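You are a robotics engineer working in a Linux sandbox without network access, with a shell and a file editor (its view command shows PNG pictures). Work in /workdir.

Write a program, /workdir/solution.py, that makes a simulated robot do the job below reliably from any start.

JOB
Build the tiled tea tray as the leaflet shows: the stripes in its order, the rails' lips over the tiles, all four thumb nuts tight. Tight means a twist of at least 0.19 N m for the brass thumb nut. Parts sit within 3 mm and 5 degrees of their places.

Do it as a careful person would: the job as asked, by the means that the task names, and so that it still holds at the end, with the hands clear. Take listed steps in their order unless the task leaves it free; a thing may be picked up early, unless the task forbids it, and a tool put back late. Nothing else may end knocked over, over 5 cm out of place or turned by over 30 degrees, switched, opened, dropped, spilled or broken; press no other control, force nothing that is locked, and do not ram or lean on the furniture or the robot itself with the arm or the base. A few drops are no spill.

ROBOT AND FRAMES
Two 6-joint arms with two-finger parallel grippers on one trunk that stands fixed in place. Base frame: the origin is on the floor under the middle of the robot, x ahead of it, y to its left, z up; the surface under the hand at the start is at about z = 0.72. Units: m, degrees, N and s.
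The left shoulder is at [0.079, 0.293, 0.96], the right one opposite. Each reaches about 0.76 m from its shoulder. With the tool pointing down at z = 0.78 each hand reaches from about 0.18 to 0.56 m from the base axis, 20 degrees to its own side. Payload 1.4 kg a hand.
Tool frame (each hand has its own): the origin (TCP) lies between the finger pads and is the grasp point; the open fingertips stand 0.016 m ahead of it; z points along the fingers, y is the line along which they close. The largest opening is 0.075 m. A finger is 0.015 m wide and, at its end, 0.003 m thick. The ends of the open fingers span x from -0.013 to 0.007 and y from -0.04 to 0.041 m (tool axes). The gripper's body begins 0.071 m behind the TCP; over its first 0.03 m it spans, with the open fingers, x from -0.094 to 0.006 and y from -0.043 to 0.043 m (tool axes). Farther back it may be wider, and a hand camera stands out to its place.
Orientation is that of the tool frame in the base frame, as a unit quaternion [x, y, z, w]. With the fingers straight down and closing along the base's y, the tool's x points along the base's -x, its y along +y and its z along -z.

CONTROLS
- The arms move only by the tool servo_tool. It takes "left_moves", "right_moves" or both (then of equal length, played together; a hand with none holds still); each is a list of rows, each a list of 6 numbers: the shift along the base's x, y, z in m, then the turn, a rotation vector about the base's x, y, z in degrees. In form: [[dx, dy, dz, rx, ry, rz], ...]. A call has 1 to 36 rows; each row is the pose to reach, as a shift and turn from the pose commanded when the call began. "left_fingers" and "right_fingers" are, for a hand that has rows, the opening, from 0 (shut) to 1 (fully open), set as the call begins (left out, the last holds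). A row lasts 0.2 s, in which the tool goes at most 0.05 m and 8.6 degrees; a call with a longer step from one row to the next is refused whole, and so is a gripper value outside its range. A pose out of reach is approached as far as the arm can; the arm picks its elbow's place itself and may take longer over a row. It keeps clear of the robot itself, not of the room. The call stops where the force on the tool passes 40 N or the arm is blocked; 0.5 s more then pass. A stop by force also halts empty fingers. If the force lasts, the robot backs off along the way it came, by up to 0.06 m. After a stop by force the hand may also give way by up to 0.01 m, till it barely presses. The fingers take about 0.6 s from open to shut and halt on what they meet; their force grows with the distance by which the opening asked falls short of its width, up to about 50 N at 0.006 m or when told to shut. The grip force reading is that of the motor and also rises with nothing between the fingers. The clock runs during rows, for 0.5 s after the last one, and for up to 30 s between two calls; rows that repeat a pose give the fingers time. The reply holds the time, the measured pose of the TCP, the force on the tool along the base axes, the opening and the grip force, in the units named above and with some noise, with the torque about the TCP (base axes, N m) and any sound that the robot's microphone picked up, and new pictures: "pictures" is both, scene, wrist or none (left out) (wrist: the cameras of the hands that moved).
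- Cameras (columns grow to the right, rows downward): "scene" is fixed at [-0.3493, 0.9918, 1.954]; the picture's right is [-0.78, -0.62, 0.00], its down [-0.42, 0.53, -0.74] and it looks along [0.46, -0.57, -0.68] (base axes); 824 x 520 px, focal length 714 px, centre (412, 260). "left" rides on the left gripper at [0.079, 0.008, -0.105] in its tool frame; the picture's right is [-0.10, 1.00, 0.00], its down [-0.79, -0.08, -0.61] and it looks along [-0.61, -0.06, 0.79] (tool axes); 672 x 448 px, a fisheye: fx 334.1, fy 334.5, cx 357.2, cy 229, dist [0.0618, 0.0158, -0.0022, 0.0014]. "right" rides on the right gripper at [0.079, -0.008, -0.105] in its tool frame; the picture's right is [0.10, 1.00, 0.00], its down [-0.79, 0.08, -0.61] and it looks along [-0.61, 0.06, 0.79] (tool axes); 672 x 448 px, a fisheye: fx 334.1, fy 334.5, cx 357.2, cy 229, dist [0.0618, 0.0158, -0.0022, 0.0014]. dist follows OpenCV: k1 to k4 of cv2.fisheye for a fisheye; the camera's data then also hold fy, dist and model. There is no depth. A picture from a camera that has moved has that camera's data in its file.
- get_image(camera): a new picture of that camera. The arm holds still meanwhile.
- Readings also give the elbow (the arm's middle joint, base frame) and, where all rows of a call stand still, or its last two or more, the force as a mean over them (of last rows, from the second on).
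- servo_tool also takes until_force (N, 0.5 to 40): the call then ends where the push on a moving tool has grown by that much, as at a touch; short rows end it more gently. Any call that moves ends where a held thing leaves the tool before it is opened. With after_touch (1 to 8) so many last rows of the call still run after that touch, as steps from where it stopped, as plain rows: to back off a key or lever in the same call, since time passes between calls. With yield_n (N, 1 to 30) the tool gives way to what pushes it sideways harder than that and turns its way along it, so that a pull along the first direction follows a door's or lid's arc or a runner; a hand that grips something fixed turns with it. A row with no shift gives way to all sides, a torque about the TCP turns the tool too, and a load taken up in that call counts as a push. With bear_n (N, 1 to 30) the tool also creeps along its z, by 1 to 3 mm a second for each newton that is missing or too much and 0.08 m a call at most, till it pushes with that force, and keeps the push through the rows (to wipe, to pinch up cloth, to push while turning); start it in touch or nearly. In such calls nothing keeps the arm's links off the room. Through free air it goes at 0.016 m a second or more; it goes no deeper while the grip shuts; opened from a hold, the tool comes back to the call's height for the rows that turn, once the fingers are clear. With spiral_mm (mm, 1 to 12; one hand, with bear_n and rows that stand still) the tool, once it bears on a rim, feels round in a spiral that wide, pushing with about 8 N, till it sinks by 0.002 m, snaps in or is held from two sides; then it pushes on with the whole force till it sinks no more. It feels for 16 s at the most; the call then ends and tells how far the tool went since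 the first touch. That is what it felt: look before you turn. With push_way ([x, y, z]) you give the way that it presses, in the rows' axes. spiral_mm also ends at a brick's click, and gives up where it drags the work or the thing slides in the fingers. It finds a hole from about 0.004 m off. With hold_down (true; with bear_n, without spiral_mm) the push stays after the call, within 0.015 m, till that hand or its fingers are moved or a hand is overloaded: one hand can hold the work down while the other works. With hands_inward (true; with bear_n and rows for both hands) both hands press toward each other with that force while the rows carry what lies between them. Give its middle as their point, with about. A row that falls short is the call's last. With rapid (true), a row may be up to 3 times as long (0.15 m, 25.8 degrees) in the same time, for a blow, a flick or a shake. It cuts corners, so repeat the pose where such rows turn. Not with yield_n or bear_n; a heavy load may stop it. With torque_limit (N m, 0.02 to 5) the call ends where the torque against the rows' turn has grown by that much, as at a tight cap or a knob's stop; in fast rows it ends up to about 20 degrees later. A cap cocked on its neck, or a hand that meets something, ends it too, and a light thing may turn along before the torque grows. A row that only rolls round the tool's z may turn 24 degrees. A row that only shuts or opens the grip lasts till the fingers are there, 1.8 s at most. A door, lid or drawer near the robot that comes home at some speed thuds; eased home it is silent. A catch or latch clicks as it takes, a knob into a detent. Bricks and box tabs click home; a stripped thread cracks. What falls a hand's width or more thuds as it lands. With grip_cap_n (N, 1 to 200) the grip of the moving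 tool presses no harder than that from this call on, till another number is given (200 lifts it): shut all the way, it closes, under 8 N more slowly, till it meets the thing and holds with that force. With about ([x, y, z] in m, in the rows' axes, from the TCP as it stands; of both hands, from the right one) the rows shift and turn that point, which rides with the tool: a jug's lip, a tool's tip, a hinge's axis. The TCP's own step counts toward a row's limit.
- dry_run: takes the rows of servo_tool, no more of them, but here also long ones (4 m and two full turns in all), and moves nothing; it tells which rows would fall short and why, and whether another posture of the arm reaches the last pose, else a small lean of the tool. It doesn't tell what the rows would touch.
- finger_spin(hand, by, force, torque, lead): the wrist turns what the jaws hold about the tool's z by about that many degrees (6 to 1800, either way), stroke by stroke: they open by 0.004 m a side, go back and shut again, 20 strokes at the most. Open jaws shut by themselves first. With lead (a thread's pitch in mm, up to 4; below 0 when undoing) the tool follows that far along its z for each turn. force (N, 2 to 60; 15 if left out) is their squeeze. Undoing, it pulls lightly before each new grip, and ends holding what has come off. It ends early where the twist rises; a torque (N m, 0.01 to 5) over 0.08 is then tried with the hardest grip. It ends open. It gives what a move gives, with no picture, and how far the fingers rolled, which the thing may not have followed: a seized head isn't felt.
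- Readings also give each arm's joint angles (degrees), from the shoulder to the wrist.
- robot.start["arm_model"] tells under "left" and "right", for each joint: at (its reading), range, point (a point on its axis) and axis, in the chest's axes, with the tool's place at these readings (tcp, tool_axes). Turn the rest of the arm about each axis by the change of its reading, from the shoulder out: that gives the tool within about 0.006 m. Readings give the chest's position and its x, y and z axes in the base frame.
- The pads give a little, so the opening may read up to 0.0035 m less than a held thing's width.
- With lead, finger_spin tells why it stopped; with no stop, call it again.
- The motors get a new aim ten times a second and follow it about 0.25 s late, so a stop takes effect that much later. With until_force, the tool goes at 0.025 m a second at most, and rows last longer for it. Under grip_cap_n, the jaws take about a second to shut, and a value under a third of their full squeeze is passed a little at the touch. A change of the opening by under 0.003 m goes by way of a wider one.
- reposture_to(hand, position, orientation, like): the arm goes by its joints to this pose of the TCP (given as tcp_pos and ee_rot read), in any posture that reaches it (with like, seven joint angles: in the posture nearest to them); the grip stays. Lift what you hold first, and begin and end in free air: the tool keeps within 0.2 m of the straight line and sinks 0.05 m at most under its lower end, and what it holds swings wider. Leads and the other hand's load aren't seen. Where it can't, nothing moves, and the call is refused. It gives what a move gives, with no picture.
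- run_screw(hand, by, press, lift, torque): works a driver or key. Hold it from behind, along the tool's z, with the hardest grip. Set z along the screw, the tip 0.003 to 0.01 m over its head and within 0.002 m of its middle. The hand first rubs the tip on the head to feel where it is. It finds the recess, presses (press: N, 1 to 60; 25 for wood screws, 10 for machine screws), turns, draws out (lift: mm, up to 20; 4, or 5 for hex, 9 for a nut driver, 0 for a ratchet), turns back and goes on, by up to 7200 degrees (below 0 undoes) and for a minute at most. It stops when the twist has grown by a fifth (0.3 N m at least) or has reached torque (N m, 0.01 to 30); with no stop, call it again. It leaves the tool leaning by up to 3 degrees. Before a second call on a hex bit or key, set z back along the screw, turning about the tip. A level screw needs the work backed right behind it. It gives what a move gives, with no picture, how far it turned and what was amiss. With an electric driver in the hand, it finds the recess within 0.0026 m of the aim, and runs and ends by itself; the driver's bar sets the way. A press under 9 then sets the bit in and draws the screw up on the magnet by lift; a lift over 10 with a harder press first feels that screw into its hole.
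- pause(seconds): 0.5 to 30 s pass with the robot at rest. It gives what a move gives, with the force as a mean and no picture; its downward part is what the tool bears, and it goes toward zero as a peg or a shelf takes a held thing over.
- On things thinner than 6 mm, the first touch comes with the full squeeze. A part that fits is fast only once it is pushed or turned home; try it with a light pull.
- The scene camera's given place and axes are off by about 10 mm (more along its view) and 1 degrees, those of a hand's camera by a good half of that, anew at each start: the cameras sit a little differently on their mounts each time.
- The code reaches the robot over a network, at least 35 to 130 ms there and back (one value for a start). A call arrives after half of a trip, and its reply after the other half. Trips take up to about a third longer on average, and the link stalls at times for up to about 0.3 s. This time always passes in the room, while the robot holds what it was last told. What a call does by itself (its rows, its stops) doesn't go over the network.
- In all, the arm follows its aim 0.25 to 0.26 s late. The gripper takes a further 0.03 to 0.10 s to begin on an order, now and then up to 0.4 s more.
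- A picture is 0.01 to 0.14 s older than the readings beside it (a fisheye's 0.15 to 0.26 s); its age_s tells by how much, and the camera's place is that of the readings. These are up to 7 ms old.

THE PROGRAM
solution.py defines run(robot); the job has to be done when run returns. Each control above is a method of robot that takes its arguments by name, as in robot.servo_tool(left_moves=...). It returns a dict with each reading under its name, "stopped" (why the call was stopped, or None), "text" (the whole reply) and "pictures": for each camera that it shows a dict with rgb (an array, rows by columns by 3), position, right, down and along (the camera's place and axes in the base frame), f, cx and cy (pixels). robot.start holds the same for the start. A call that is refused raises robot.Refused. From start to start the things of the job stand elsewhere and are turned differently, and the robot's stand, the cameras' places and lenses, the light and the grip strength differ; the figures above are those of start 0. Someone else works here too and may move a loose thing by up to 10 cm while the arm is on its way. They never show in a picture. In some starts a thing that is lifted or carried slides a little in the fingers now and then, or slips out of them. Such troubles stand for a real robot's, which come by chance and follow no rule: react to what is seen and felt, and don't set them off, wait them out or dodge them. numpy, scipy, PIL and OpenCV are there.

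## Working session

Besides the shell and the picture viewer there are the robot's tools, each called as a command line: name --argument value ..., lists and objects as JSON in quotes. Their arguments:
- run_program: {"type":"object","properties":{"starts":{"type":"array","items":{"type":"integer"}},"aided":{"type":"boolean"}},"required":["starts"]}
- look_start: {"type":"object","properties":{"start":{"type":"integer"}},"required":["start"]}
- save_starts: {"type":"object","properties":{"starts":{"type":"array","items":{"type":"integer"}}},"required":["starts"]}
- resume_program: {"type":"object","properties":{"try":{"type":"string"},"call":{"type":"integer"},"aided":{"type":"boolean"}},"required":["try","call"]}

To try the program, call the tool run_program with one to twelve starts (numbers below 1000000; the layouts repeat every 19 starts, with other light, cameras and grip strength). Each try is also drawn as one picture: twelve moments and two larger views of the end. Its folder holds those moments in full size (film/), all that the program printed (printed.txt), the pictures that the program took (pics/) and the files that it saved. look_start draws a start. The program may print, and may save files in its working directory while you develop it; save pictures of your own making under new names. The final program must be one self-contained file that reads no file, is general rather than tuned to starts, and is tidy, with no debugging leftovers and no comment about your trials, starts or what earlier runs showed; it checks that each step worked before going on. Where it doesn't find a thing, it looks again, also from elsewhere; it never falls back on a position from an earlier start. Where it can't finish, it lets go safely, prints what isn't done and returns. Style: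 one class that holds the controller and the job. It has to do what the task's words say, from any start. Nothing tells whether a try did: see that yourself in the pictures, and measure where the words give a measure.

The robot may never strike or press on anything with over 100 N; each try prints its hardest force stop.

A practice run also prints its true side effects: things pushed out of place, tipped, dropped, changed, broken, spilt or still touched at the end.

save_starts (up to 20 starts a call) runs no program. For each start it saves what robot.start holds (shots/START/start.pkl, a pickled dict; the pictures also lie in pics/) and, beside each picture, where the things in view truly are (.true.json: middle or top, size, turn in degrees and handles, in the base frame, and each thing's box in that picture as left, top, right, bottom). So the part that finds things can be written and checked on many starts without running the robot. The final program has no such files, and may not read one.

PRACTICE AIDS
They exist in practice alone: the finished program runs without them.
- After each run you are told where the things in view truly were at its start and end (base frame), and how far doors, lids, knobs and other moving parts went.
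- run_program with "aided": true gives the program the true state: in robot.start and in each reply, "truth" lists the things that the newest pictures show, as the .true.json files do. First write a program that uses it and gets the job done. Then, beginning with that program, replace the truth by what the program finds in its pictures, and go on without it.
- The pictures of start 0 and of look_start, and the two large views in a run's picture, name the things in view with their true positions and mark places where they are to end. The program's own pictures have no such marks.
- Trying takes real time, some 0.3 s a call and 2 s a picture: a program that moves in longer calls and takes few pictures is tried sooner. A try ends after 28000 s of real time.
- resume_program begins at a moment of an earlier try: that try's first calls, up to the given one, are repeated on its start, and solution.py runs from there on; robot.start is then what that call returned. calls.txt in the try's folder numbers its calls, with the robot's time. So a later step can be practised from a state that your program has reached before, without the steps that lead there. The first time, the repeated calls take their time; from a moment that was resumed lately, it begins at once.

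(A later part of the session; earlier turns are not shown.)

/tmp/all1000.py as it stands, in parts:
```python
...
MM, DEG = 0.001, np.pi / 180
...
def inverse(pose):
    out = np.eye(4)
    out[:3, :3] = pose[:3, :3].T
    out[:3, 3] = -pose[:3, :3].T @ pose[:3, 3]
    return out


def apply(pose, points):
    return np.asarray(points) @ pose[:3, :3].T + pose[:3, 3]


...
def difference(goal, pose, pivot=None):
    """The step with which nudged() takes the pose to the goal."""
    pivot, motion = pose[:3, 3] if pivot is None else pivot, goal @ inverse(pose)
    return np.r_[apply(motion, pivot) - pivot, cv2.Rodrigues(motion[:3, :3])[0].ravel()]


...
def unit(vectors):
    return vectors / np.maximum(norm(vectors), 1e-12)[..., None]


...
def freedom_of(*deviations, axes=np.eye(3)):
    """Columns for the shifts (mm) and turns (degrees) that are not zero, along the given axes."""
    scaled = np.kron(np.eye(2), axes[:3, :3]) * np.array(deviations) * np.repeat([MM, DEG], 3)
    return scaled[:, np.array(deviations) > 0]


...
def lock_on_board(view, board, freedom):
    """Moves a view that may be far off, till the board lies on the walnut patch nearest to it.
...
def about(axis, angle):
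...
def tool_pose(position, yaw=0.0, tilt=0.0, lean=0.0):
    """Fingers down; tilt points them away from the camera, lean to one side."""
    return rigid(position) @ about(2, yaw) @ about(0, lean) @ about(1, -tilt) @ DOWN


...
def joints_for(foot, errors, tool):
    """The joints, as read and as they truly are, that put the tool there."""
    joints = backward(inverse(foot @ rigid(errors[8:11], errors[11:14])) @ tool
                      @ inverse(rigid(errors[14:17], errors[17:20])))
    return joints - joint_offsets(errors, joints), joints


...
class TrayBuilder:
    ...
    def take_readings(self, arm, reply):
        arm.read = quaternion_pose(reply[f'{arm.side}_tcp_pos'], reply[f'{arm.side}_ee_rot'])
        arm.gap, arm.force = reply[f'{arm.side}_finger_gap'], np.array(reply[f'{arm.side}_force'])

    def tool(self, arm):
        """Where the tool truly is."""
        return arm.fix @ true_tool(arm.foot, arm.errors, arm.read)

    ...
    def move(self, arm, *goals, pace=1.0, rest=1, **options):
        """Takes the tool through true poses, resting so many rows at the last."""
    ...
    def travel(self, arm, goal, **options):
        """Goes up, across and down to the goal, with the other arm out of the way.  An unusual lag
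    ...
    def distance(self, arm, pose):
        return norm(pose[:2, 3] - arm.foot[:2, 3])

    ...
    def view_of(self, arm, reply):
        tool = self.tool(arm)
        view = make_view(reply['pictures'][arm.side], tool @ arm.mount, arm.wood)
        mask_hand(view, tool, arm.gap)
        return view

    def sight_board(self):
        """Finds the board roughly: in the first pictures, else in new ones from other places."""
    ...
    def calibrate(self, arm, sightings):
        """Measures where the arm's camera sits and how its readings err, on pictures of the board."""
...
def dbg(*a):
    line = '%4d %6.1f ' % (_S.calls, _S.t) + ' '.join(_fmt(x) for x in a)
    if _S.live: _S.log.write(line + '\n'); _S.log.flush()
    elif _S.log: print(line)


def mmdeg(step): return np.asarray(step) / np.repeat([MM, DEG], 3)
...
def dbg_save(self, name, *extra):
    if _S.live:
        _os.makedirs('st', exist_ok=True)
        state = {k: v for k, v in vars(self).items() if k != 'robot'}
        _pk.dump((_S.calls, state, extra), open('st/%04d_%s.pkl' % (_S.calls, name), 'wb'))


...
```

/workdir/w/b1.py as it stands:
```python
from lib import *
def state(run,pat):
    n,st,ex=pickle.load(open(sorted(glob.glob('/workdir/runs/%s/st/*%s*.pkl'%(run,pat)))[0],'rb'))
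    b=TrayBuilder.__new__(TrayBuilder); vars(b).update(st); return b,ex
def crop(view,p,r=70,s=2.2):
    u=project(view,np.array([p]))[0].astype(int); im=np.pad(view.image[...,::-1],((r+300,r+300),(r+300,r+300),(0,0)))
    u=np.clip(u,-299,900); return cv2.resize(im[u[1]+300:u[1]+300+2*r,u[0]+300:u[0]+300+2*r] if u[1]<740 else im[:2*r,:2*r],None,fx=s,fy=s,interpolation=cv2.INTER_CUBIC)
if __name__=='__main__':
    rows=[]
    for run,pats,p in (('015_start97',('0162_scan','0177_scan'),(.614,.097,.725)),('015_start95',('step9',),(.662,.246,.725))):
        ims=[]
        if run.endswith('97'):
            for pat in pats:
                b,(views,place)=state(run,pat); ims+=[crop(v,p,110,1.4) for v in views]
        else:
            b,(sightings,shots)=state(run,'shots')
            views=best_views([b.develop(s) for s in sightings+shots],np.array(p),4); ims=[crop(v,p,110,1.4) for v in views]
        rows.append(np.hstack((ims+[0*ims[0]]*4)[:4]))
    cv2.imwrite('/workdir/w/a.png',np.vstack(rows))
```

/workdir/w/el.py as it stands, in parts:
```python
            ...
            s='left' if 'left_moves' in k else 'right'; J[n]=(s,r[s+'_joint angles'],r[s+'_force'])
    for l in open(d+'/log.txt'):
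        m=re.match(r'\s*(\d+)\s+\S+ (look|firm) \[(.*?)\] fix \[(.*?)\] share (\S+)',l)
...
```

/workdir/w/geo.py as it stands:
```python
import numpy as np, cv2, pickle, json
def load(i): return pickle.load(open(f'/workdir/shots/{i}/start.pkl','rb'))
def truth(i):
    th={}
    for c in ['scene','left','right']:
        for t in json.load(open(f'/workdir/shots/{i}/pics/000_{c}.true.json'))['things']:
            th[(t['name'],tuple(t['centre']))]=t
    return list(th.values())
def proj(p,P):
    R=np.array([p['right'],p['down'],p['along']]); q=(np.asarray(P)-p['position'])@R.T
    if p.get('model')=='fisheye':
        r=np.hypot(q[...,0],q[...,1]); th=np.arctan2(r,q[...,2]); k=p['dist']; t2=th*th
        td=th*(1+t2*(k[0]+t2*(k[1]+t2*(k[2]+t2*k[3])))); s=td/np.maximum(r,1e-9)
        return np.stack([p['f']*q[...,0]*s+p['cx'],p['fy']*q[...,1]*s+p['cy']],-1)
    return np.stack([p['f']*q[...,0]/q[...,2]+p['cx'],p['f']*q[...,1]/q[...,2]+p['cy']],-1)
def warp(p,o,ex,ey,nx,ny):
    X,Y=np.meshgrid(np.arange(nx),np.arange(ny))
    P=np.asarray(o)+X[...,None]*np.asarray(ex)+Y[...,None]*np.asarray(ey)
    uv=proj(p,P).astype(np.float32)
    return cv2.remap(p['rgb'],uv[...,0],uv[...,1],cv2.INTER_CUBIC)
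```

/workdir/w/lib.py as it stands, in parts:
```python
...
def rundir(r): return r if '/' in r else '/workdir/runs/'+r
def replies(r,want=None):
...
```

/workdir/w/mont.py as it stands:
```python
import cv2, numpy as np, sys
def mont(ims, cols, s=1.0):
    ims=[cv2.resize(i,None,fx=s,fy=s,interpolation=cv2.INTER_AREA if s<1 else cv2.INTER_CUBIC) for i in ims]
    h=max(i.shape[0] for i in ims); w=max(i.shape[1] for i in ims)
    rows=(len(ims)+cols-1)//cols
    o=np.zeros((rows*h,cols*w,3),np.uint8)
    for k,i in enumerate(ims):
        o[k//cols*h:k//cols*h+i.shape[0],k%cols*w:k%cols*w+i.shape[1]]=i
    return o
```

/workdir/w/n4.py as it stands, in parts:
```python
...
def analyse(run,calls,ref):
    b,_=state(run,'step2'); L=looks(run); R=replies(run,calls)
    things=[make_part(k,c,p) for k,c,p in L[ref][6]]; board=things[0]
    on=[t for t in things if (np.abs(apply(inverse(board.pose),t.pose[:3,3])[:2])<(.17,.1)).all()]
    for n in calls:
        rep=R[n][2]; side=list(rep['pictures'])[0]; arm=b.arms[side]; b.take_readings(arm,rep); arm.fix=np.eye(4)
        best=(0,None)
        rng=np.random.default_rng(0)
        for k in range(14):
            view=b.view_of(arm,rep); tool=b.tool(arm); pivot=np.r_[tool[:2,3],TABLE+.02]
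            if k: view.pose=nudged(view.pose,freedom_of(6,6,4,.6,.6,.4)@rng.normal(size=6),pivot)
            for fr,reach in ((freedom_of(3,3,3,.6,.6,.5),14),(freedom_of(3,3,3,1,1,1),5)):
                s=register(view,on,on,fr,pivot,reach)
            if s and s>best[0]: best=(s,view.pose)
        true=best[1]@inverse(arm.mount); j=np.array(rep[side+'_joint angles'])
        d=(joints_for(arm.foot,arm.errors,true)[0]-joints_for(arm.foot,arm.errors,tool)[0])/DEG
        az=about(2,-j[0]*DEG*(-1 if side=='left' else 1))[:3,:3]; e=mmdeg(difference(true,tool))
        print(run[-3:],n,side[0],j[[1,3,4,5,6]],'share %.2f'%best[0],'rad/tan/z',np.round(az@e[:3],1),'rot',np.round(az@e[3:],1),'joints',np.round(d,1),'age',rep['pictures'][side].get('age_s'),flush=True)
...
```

View /workdir/w/a.png

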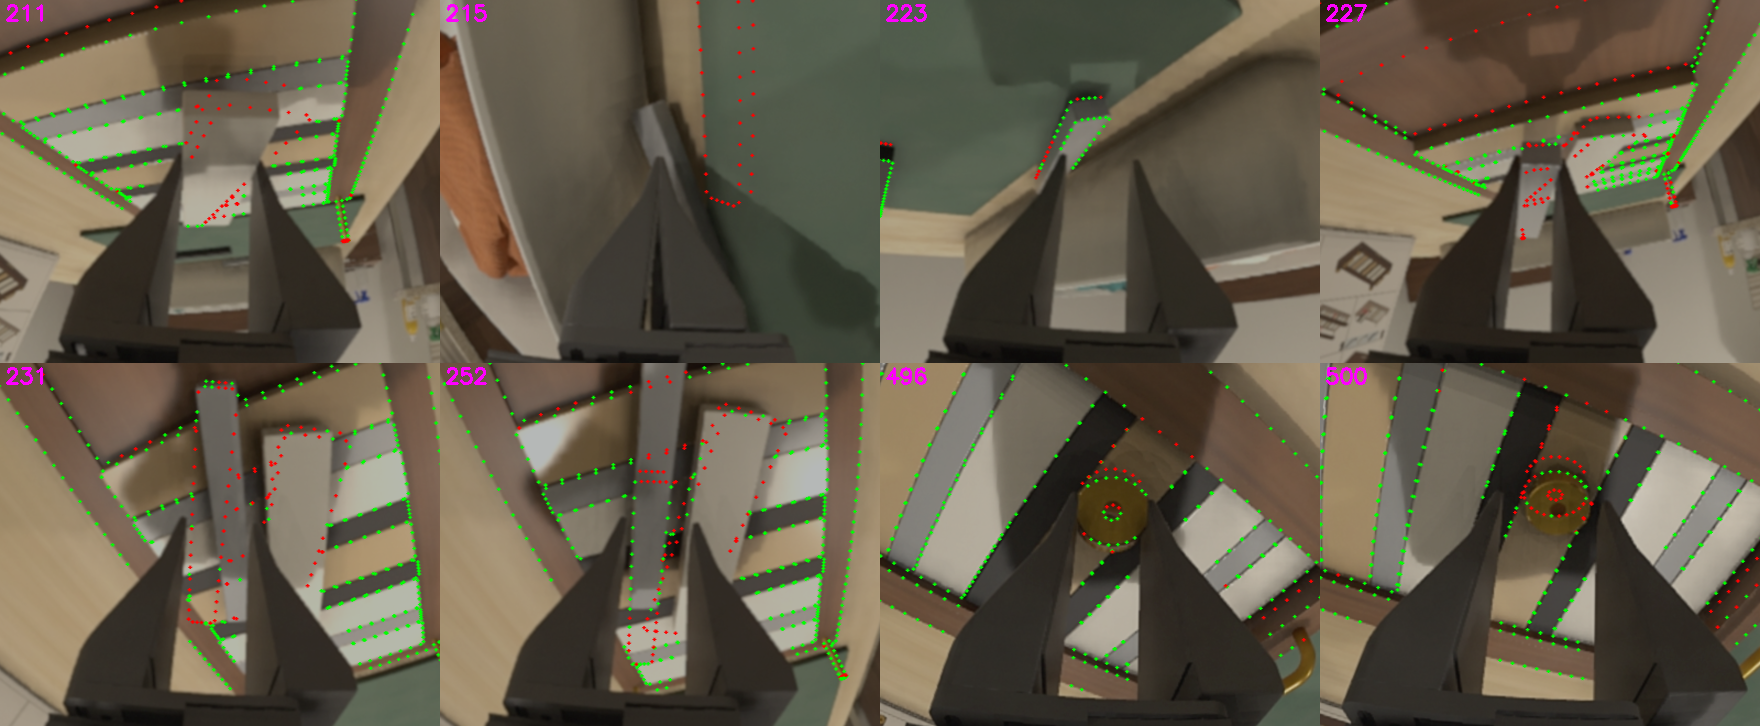

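```bash
cd /workdir && cat w/x10.py; cat build.py; cat > w/x11.py <<'E'
def MAIN(b):
    b.sight_board()
    b.workers = [arm for arm in b.arms.values() if b.distance(arm, b.board.pose) < 0.68]
    sightings = []
    for arm in reversed(b.workers): b.calibrate(arm, sightings)
    dbg_save(b, 'step2')
    for arm in b.workers:
        target = apply(b.board.pose, (-arm.way * 0.12, 0.08, 0))
        out = unit(np.r_[target[:2] - arm.foot[:2, 3], 0]); az = np.arctan2(out[1], out[0])
        def pose_for(elbow, z=0.84, yaw=-35, tilt=12):
            rs = np.arange(0.25, 0.7, 0.0005)
            P = np.array([tool_pose((*(arm.foot[:2, 3] + r * out[:2]), z), az + yaw * DEG * arm.way, tilt * DEG) for r in rs])
            e = joints_for(arm.foot, arm.errors, P)[0][:, 2]
            return P[np.abs(e - elbow * DEG).argmin()]
        for elbow, pace in ((50, 1), (40, 1), (34, 1), (30, 1), (30, 0.25), (26, 0.25)):
            b.travel(arm, pose_for(95), gap=0, rest=1)
            dbg('TEST', arm.side, elbow, pace)
            b.move(arm, pose_for(elbow), pace=pace, rest=3, picture=True)
            b.move(arm, rest=1, picture=True)
            b.move(arm, rest=6, picture=True)
E
python build.py w/x11.py
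```

```text
_keep = _Spy.keep
def _capped(self, name, k, r):
    _keep(self, name, k, r)
    if _S.t > 2200: raise SystemError('time cap')
_Spy.keep = _capped


def MAIN(b):
    b.build()
    nuts = b.fitted('nut')
    if len(nuts) == 4 and _S.t < 1750:
        for nut in sorted(nuts, key=lambda n: n.place[1, 3])[:2]:
            dbg('RECHECK', nut.place[:2, 3] * 1000)
            arm, grips = b.plan_stroke(nut)
            middle = grips[len(grips) // 2]
            b.gauge_nut(arm, nut, b.travel(arm, raised(nut.pose @ middle, 0.016), gap=grip_width(nut) + 2 * PLAY, rest=3, picture=True))
            b.move(arm, nut.pose @ middle, pace=0.3)
            b.twist_tight(arm, nut, grips)
            b.move(arm, raised(b.tool(arm), HOVER), pace=0.4)
        for arm in b.workers: b.park(arm)
import sys,glob,re
final='--final' in sys.argv
s=''.join(open(f).read() for f in sorted(glob.glob('/workdir/src/[a-y]_*.py')))
if final:
    s=''.join(l for l in s.splitlines(True) if not l.rstrip().endswith('#dbg'))
    assert 'dbg' not in s
else:
    s+=open('/workdir/src/z_dev.py').read()
    for a in sys.argv[1:]:
        if a.endswith('.py'): s+='\n'+open(a).read()
        else: s+='\n'+a+'\n'
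compile(s,'solution.py','exec')
open('/workdir/solution.py','w').write(s); print(len(s.splitlines()),'lines')
2400 lines
```

run_program --starts '[105,99,100]'

```text
start 105: the program ran to its end; ended at 162 s after 65 calls; force stops 0; side effects: none; picture: runs/016_start105/film.png
truly, at the start (base frame, m): walnut base board middle [0.485, -0.049, 0.746], turned -88.0 degrees; wide white tile middle [0.588, 0.192, 0.733], turned -90.0 degrees; narrow grey tile middle [0.665, 0.079, 0.729], turned 8.0 degrees; wide white tile middle [0.588, 0.319, 0.733], turned -90.0 degrees; narrow black tile middle [0.588, 0.279, 0.733], turned -90.0 degrees; wide beige tile middle [0.672, 0.239, 0.732], turned 90.0 degrees; narrow black tile middle [0.432, 0.199, 0.733], turned -90.0 degrees; wide white tile middle [0.432, 0.159, 0.733], turned -90.0 degrees; narrow grey tile middle [0.588, 0.359, 0.733], turned -90.0 degrees; wide beige tile middle [0.432, 0.272, 0.733], turned -90.0 degrees; narrow grey tile middle [0.335, 0.295, 0.725], turned -2.0 degrees; wide white tile middle [0.432, 0.319, 0.733], turned -90.0 degrees; narrow black tile middle [0.432, 0.359, 0.733], turned -90.0 degrees; long rail middle [0.53, -0.28, 0.735], turned 0.0 degrees; handle bar middle [0.6, -0.403, 0.749], turned -90.0 degrees; long rail middle [0.53, -0.338, 0.735], turned 0.0 degrees
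truly, at the end (base frame, m): walnut base board middle [0.485, -0.049, 0.746], turned -88.0 degrees; wide white tile middle [0.588, 0.192, 0.733], turned -90.0 degrees; narrow grey tile middle [0.665, 0.079, 0.729], turned 8.0 degrees; wide white tile middle [0.588, 0.319, 0.733], turned -90.0 degrees; narrow black tile middle [0.588, 0.279, 0.733], turned -90.0 degrees; wide beige tile middle [0.672, 0.239, 0.732], turned 90.0 degrees; narrow black tile middle [0.432, 0.199, 0.733], turned -90.0 degrees; wide white tile middle [0.432, 0.159, 0.733], turned -90.0 degrees; narrow grey tile middle [0.588, 0.359, 0.733], turned -90.0 degrees; wide beige tile middle [0.432, 0.272, 0.733], turned -90.0 degrees; narrow grey tile middle [0.335, 0.295, 0.725], turned -2.0 degrees; wide white tile middle [0.432, 0.319, 0.733], turned -90.0 degrees; narrow black tile middle [0.432, 0.359, 0.733], turned -90.0 degrees; long rail middle [0.53, -0.28, 0.735], turned 0.0 degrees; handle bar middle [0.6, -0.403, 0.749], turned -90.0 degrees; long rail middle [0.53, -0.338, 0.735], turned 0.0 degrees
calls 65 t 162.2 wall 195 cpu 12

start 99: the program ran to its end; ended at 165 s after 66 calls; force stops 0; side effects: none; picture: runs/016_start99/film.png
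truly, at the start (base frame, m): walnut base board middle [0.37, 0.04, 0.746], turned -90.0 degrees; wide white tile middle [0.55, 0.138, 0.725], turned 159.0 degrees; narrow grey tile middle [0.537, 0.271, 0.733], turned -93.0 degrees; wide white tile middle [0.482, 0.42, 0.733], turned -89.0 degrees; narrow black tile middle [0.483, 0.38, 0.733], turned -89.0 degrees; wide beige tile middle [0.484, 0.34, 0.733], turned -89.0 degrees; narrow black tile middle [0.243, 0.113, 0.725], turned 172.0 degrees; wide white tile middle [0.33, 0.257, 0.733], turned -89.0 degrees; narrow grey tile middle [0.481, 0.46, 0.733], turned -89.0 degrees; wide beige tile middle [0.327, 0.37, 0.733], turned -89.0 degrees; narrow grey tile middle [0.328, 0.33, 0.733], turned -89.0 degrees; wide white tile middle [0.326, 0.417, 0.733], turned -89.0 degrees; narrow black tile middle [0.325, 0.457, 0.733], turned -89.0 degrees; long rail middle [0.43, -0.18, 0.735], turned 0.0 degrees; handle bar middle [0.5, -0.303, 0.749], turned -90.0 degrees; long rail middle [0.43, -0.238, 0.735], turned 0.0 degrees
truly, at the end (base frame, m): walnut base board middle [0.37, 0.04, 0.746], turned -90.0 degrees; wide white tile middle [0.55, 0.138, 0.725], turned 159.0 degrees; narrow grey tile middle [0.537, 0.271, 0.733], turned -93.0 degrees; wide white tile middle [0.482, 0.42, 0.733], turned -89.0 degrees; narrow black tile middle [0.483, 0.38, 0.733], turned -89.0 degrees; wide beige tile middle [0.484, 0.34, 0.733], turned -89.0 degrees; narrow black tile middle [0.243, 0.113, 0.725], turned 172.0 degrees; wide white tile middle [0.33, 0.257, 0.733], turned -89.0 degrees; narrow grey tile middle [0.481, 0.46, 0.733], turned -89.0 degrees; wide beige tile middle [0.327, 0.37, 0.733], turned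 -89.0 degrees; narrow grey tile middle [0.328, 0.33, 0.733], turned -89.0 degrees; wide white tile middle [0.326, 0.417, 0.733], turned -89.0 degrees; narrow black tile middle [0.325, 0.457, 0.733], turned -89.0 degrees; long rail middle [0.43, -0.18, 0.735], turned 0.0 degrees; handle bar middle [0.5, -0.303, 0.749], turned -90.0 degrees; long rail middle [0.43, -0.238, 0.735], turned 0.0 degrees
calls 66 t 165.2 wall 203 cpu 11

start 100: the program ran to its end; ended at 165 s after 65 calls; force stops 0; side effects: none; picture: runs/016_start100/film.png
truly, at the start (base frame, m): walnut base board middle [0.461, 0.087, 0.746], turned -94.0 degrees; wide white tile middle [0.582, 0.342, 0.733], turned -89.0 degrees; narrow grey tile middle [0.582, 0.302, 0.733], turned -89.0 degrees; wide white tile middle [0.581, 0.469, 0.733], turned -89.0 degrees; narrow black tile middle [0.722, 0.234, 0.725], turned 19.0 degrees; wide beige tile middle [0.582, 0.389, 0.733], turned -89.0 degrees; narrow black tile middle [0.426, 0.348, 0.733], turned -89.0 degrees; wide white tile middle [0.426, 0.308, 0.733], turned -89.0 degrees; narrow grey tile middle [0.58, 0.509, 0.733], turned -89.0 degrees; wide beige tile middle [0.425, 0.421, 0.733], turned -89.0 degrees; narrow grey tile middle [0.426, 0.381, 0.733], turned -89.0 degrees; wide white tile middle [0.425, 0.468, 0.733], turned -89.0 degrees; narrow black tile middle [0.424, 0.508, 0.733], turned -89.0 degrees; long rail middle [0.53, -0.13, 0.735], turned 0.0 degrees; handle bar middle [0.6, -0.253, 0.749], turned -90.0 degrees; long rail middle [0.53, -0.188, 0.735], turned 0.0 degrees
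truly, at the end (base frame, m): walnut base board middle [0.461, 0.087, 0.746], turned -94.0 degrees; wide white tile middle [0.582, 0.342, 0.733], turned -89.0 degrees; narrow grey tile middle [0.582, 0.302, 0.733], turned -89.0 degrees; wide white tile middle [0.581, 0.469, 0.733], turned -89.0 degrees; narrow black tile middle [0.722, 0.234, 0.725], turned 19.0 degrees; wide beige tile middle [0.582, 0.389, 0.733], turned -89.0 degrees; narrow black tile middle [0.426, 0.348, 0.733], turned -89.0 degrees; wide white tile middle [0.426, 0.308, 0.733], turned -89.0 degrees; narrow grey tile middle [0.58, 0.509, 0.733], turned -89.0 degrees; wide beige tile middle [0.425, 0.421, 0.733], turned -89.0 degrees; narrow grey tile middle [0.426, 0.381, 0.733], turned -89.0 degrees; wide white tile middle [0.425, 0.468, 0.733], turned -89.0 degrees; narrow black tile middle [0.424, 0.508, 0.733], turned -89.0 degrees; long rail middle [0.53, -0.13, 0.735], turned 0.0 degrees; handle bar middle [0.6, -0.253, 0.749], turned -90.0 degrees; long rail middle [0.53, -0.188, 0.735], turned 0.0 degrees
calls 65 t 164.5 wall 216 cpu 12
```

```bash
cd /workdir/w && cat > n5.py <<'E'
from lib import *
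from b1 import state
for run in sys.argv[1:]:
    b,_=state(run,'step2')
    tests=[l.split() for l in open(rundir(run)+'/log.txt') if 'TEST' in l]
    R=replies(run,range(200))
    for t in tests:
        n=int(t[0])+1; out=[]
        while not R[n][2]['pictures']: n+=1
        for n in (n,n+1,n+2):
            rep=R[n][2]; side=list(rep['pictures'])[0]; arm=b.arms[side]; b.take_readings(arm,rep); arm.fix=np.eye(4)
            view=b.view_of(arm,rep); tool=b.tool(arm)
            w,clear=lock_on_board(view,b.board,freedom_of(10,10,10,2,2,2))
            e=mmdeg(difference(view.pose@inverse(arm.mount),tool)); j=np.array(rep[side+'_joint angles'])
            az=about(2,-j[0]*DEG*(-1 if side=='left' else 1))[:3,:3]
            out.append('el %.1f p %.1f q%.1f r%5.1f z%5.1f ry%4.1f'%(j[3],j[4],clear,(az@e[:3])[0],e[2],(az@e[3:])[1]))
        print(run[-3:],t[3][0],t[4],t[5][:3],' | '.join(out),flush=True)
E
OMP_NUM_THREADS=1 python n5.py 016_start105 016_start99
```

```text
105 l 50 1 el 51.1 p 58.7 q0.7 r -0.0 z  0.5 ry 0.5 | el 51.1 p 58.7 q0.7 r -0.1 z  0.5 ry 0.5 | el 51.1 p 58.7 q0.7 r -0.1 z  0.5 ry 0.5
105 l 40 1 el 41.2 p 63.4 q0.7 r -5.0 z -4.1 ry 1.4 | el 41.0 p 63.4 q0.7 r -1.3 z  0.3 ry 0.4 | el 41.0 p 63.4 q0.7 r -1.3 z  0.4 ry 0.5
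105 l 34 1 el 35.5 p 66.1 q0.7 r-14.5 z-15.2 ry 3.7 | el 35.3 p 66.1 q0.7 r -3.0 z -0.1 ry 0.3 | el 35.2 p 66.1 q0.7 r -2.9 z -0.1 ry 0.3
105 l 30 1 el 32.6 p 67.4 q0.8 r-19.7 z-22.3 ry 5.1 | el 32.4 p 67.6 q0.7 r -6.9 z -4.0 ry 1.3 | el 32.5 p 67.7 q0.7 r -3.9 z -0.7 ry 0.4
105 l 30 0.2 el 32.7 p 67.3 q0.7 r -9.1 z -6.0 ry 1.8 | el 32.4 p 67.3 q0.8 r -4.2 z -0.5 ry 0.4 | el 32.4 p 67.3 q0.7 r -4.1 z -0.5 ry 0.4
105 l 26 0.2 el 29.6 p 68.7 q0.7 r-18.7 z-18.1 ry 4.3 | el 29.3 p 68.7 q0.7 r -6.2 z -0.9 ry 0.3 | el 29.3 p 68.7 q0.7 r -6.3 z -0.9 ry 0.3
105 r 50 1 el 50.2 p 60.9 q0.9 r -1.3 z  0.0 ry-0.1 | el 50.1 p 60.9 q0.9 r -1.2 z  0.0 ry-0.1 | el 50.1 p 60.9 q0.9 r -1.3 z  0.1 ry-0.1
105 r 40 1 el 42.0 p 64.7 q0.9 r -1.3 z  0.3 ry 0.1 | el 42.0 p 64.7 q0.9 r -1.3 z  0.3 ry 0.1 | el 42.0 p 64.7 q0.9 r -1.3 z  0.3 ry 0.1
105 r 34 1 el 33.3 p 69.2 q0.9 r -1.9 z -0.4 ry 0.1 | el 33.3 p 69.2 q0.9 r -1.8 z -0.3 ry 0.0 | el 33.3 p 69.2 q0.9 r -1.7 z -0.4 ry 0.0
105 r 30 1 el 29.6 p 70.6 q0.9 r -4.3 z -2.0 ry 0.5 | el 29.6 p 70.6 q0.9 r -2.2 z -0.4 ry 0.0 | el 29.6 p 70.6 q0.9 r -2.3 z -0.3 ry 0.0
105 r 30 0.2 el 31.3 p 70.0 q0.9 r -1.8 z -0.2 ry 0.0 | el 31.3 p 70.0 q0.9 r -1.8 z -0.4 ry 0.1 | el 31.2 p 70.0 q0.9 r -1.8 z -0.3 ry 0.0
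105 r 26 0.2 el 29.0 p 71.1 q0.9 r -2.0 z -0.5 ry-0.0 | el 28.9 p 71.1 q0.9 r -2.1 z -0.5 ry-0.0 | el 28.9 p 71.1 q0.9 r -2.0 z -0.5 ry-0.0
t99 l 50 1 el 50.2 p 61.6 q0.7 r  0.2 z -0.3 ry 0.3 | el 50.2 p 61.6 q0.7 r  0.2 z -0.6 ry 0.3 | el 50.1 p 61.6 q0.7 r  0.3 z -0.9 ry 0.4
t99 l 40 1 el 41.7 p 65.6 q0.7 r  0.1 z -0.7 ry 0.5 | el 41.6 p 65.6 q0.7 r  0.1 z -0.7 ry 0.5 | el 41.6 p 65.6 q0.7 r  0.1 z -0.7 ry 0.5
t99 l 34 1 el 35.9 p 68.3 q0.7 r  0.4 z -0.5 ry 0.5 | el 35.9 p 68.3 q0.7 r  0.3 z -0.8 ry 0.5 | el 35.9 p 68.3 q0.7 r  0.4 z -0.5 ry 0.5
t99 l 30 1 el 32.1 p 70.6 q0.7 r  0.3 z -0.4 ry 0.4 | el 32.0 p 70.6 q0.6 r  0.2 z -0.4 ry 0.4 | el 32.0 p 70.6 q0.7 r  0.2 z -0.2 ry 0.4
t99 l 30 0.2 el 31.0 p 70.8 q0.7 r -2.0 z -2.1 ry 0.3 | el 31.0 p 70.8 q0.7 r -2.1 z -2.4 ry 0.3 | el 31.0 p 70.8 q0.7 r -1.9 z -2.2 ry 0.3
t99 l 26 0.2 el 27.4 p 72.5 q0.7 r -2.7 z -2.2 ry 0.2 | el 27.4 p 72.5 q0.7 r  0.0 z -0.4 ry 0.4 | el 27.4 p 72.5 q0.7 r -2.7 z -2.3 ry 0.2
t99 r 50 1 el 50.3 p 59.0 q0.8 r -2.2 z  1.4 ry 0.1 | el 50.3 p 59.0 q0.8 r -2.1 z  1.6 ry 0.1 | el 50.3 p 59.0 q0.8 r -2.1 z  1.4 ry 0.1
t99 r 40 1 el 40.8 p 63.8 q0.8 r-10.4 z -6.5 ry 1.9 | el 40.4 p 63.8 q0.8 r -3.7 z -0.2 ry 0.2 | el 40.3 p 63.8 q0.8 r -3.6 z  0.0 ry 0.2
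t99 r 34 1 el 34.1 p 66.6 q0.8 r-21.1 z-19.0 ry 4.4 | el 33.8 p 66.8 q0.8 r -8.5 z -2.5 ry 0.9 | el 33.8 p 66.8 q0.8 r -6.2 z  0.1 ry 0.2
t99 r 30 1 el 31.1 p 67.4 q0.8 r-25.5 z-23.0 ry 5.3 | el 31.1 p 68.1 q0.8 r-19.6 z-14.3 ry 3.6 | el 30.8 p 68.1 q0.8 r -8.5 z -0.0 ry 0.1
t99 r 30 0.2 el 29.8 p 68.6 q0.8 r-24.7 z-22.3 ry 5.1 | el 29.4 p 68.9 q0.8 r-12.5 z -4.9 ry 1.3 | el 29.3 p 68.9 q0.8 r -9.5 z -0.6 ry 0.2
t99 r 26 0.2 el 27.3 p 69.1 q0.8 r-29.5 z-25.1 ry 6.0 | el 27.2 p 69.8 q0.8 r-22.8 z-14.6 ry 3.8 | el 27.0 p 69.8 q0.8 r-12.5 z -1.4 ry 0.2
```

```bash
cd /workdir && wc -l src/*.py
```

```text
    92 src/a_geometry.py
    98 src/b_kit.py
   367 src/c_vision.py
   121 src/d_arm.py
   396 src/e_search.py
   169 src/e_touch.py
   290 src/f_controller.py
   334 src/g_handling.py
   403 src/h_job.py
   109 src/z_dev.py
  2379 total
```

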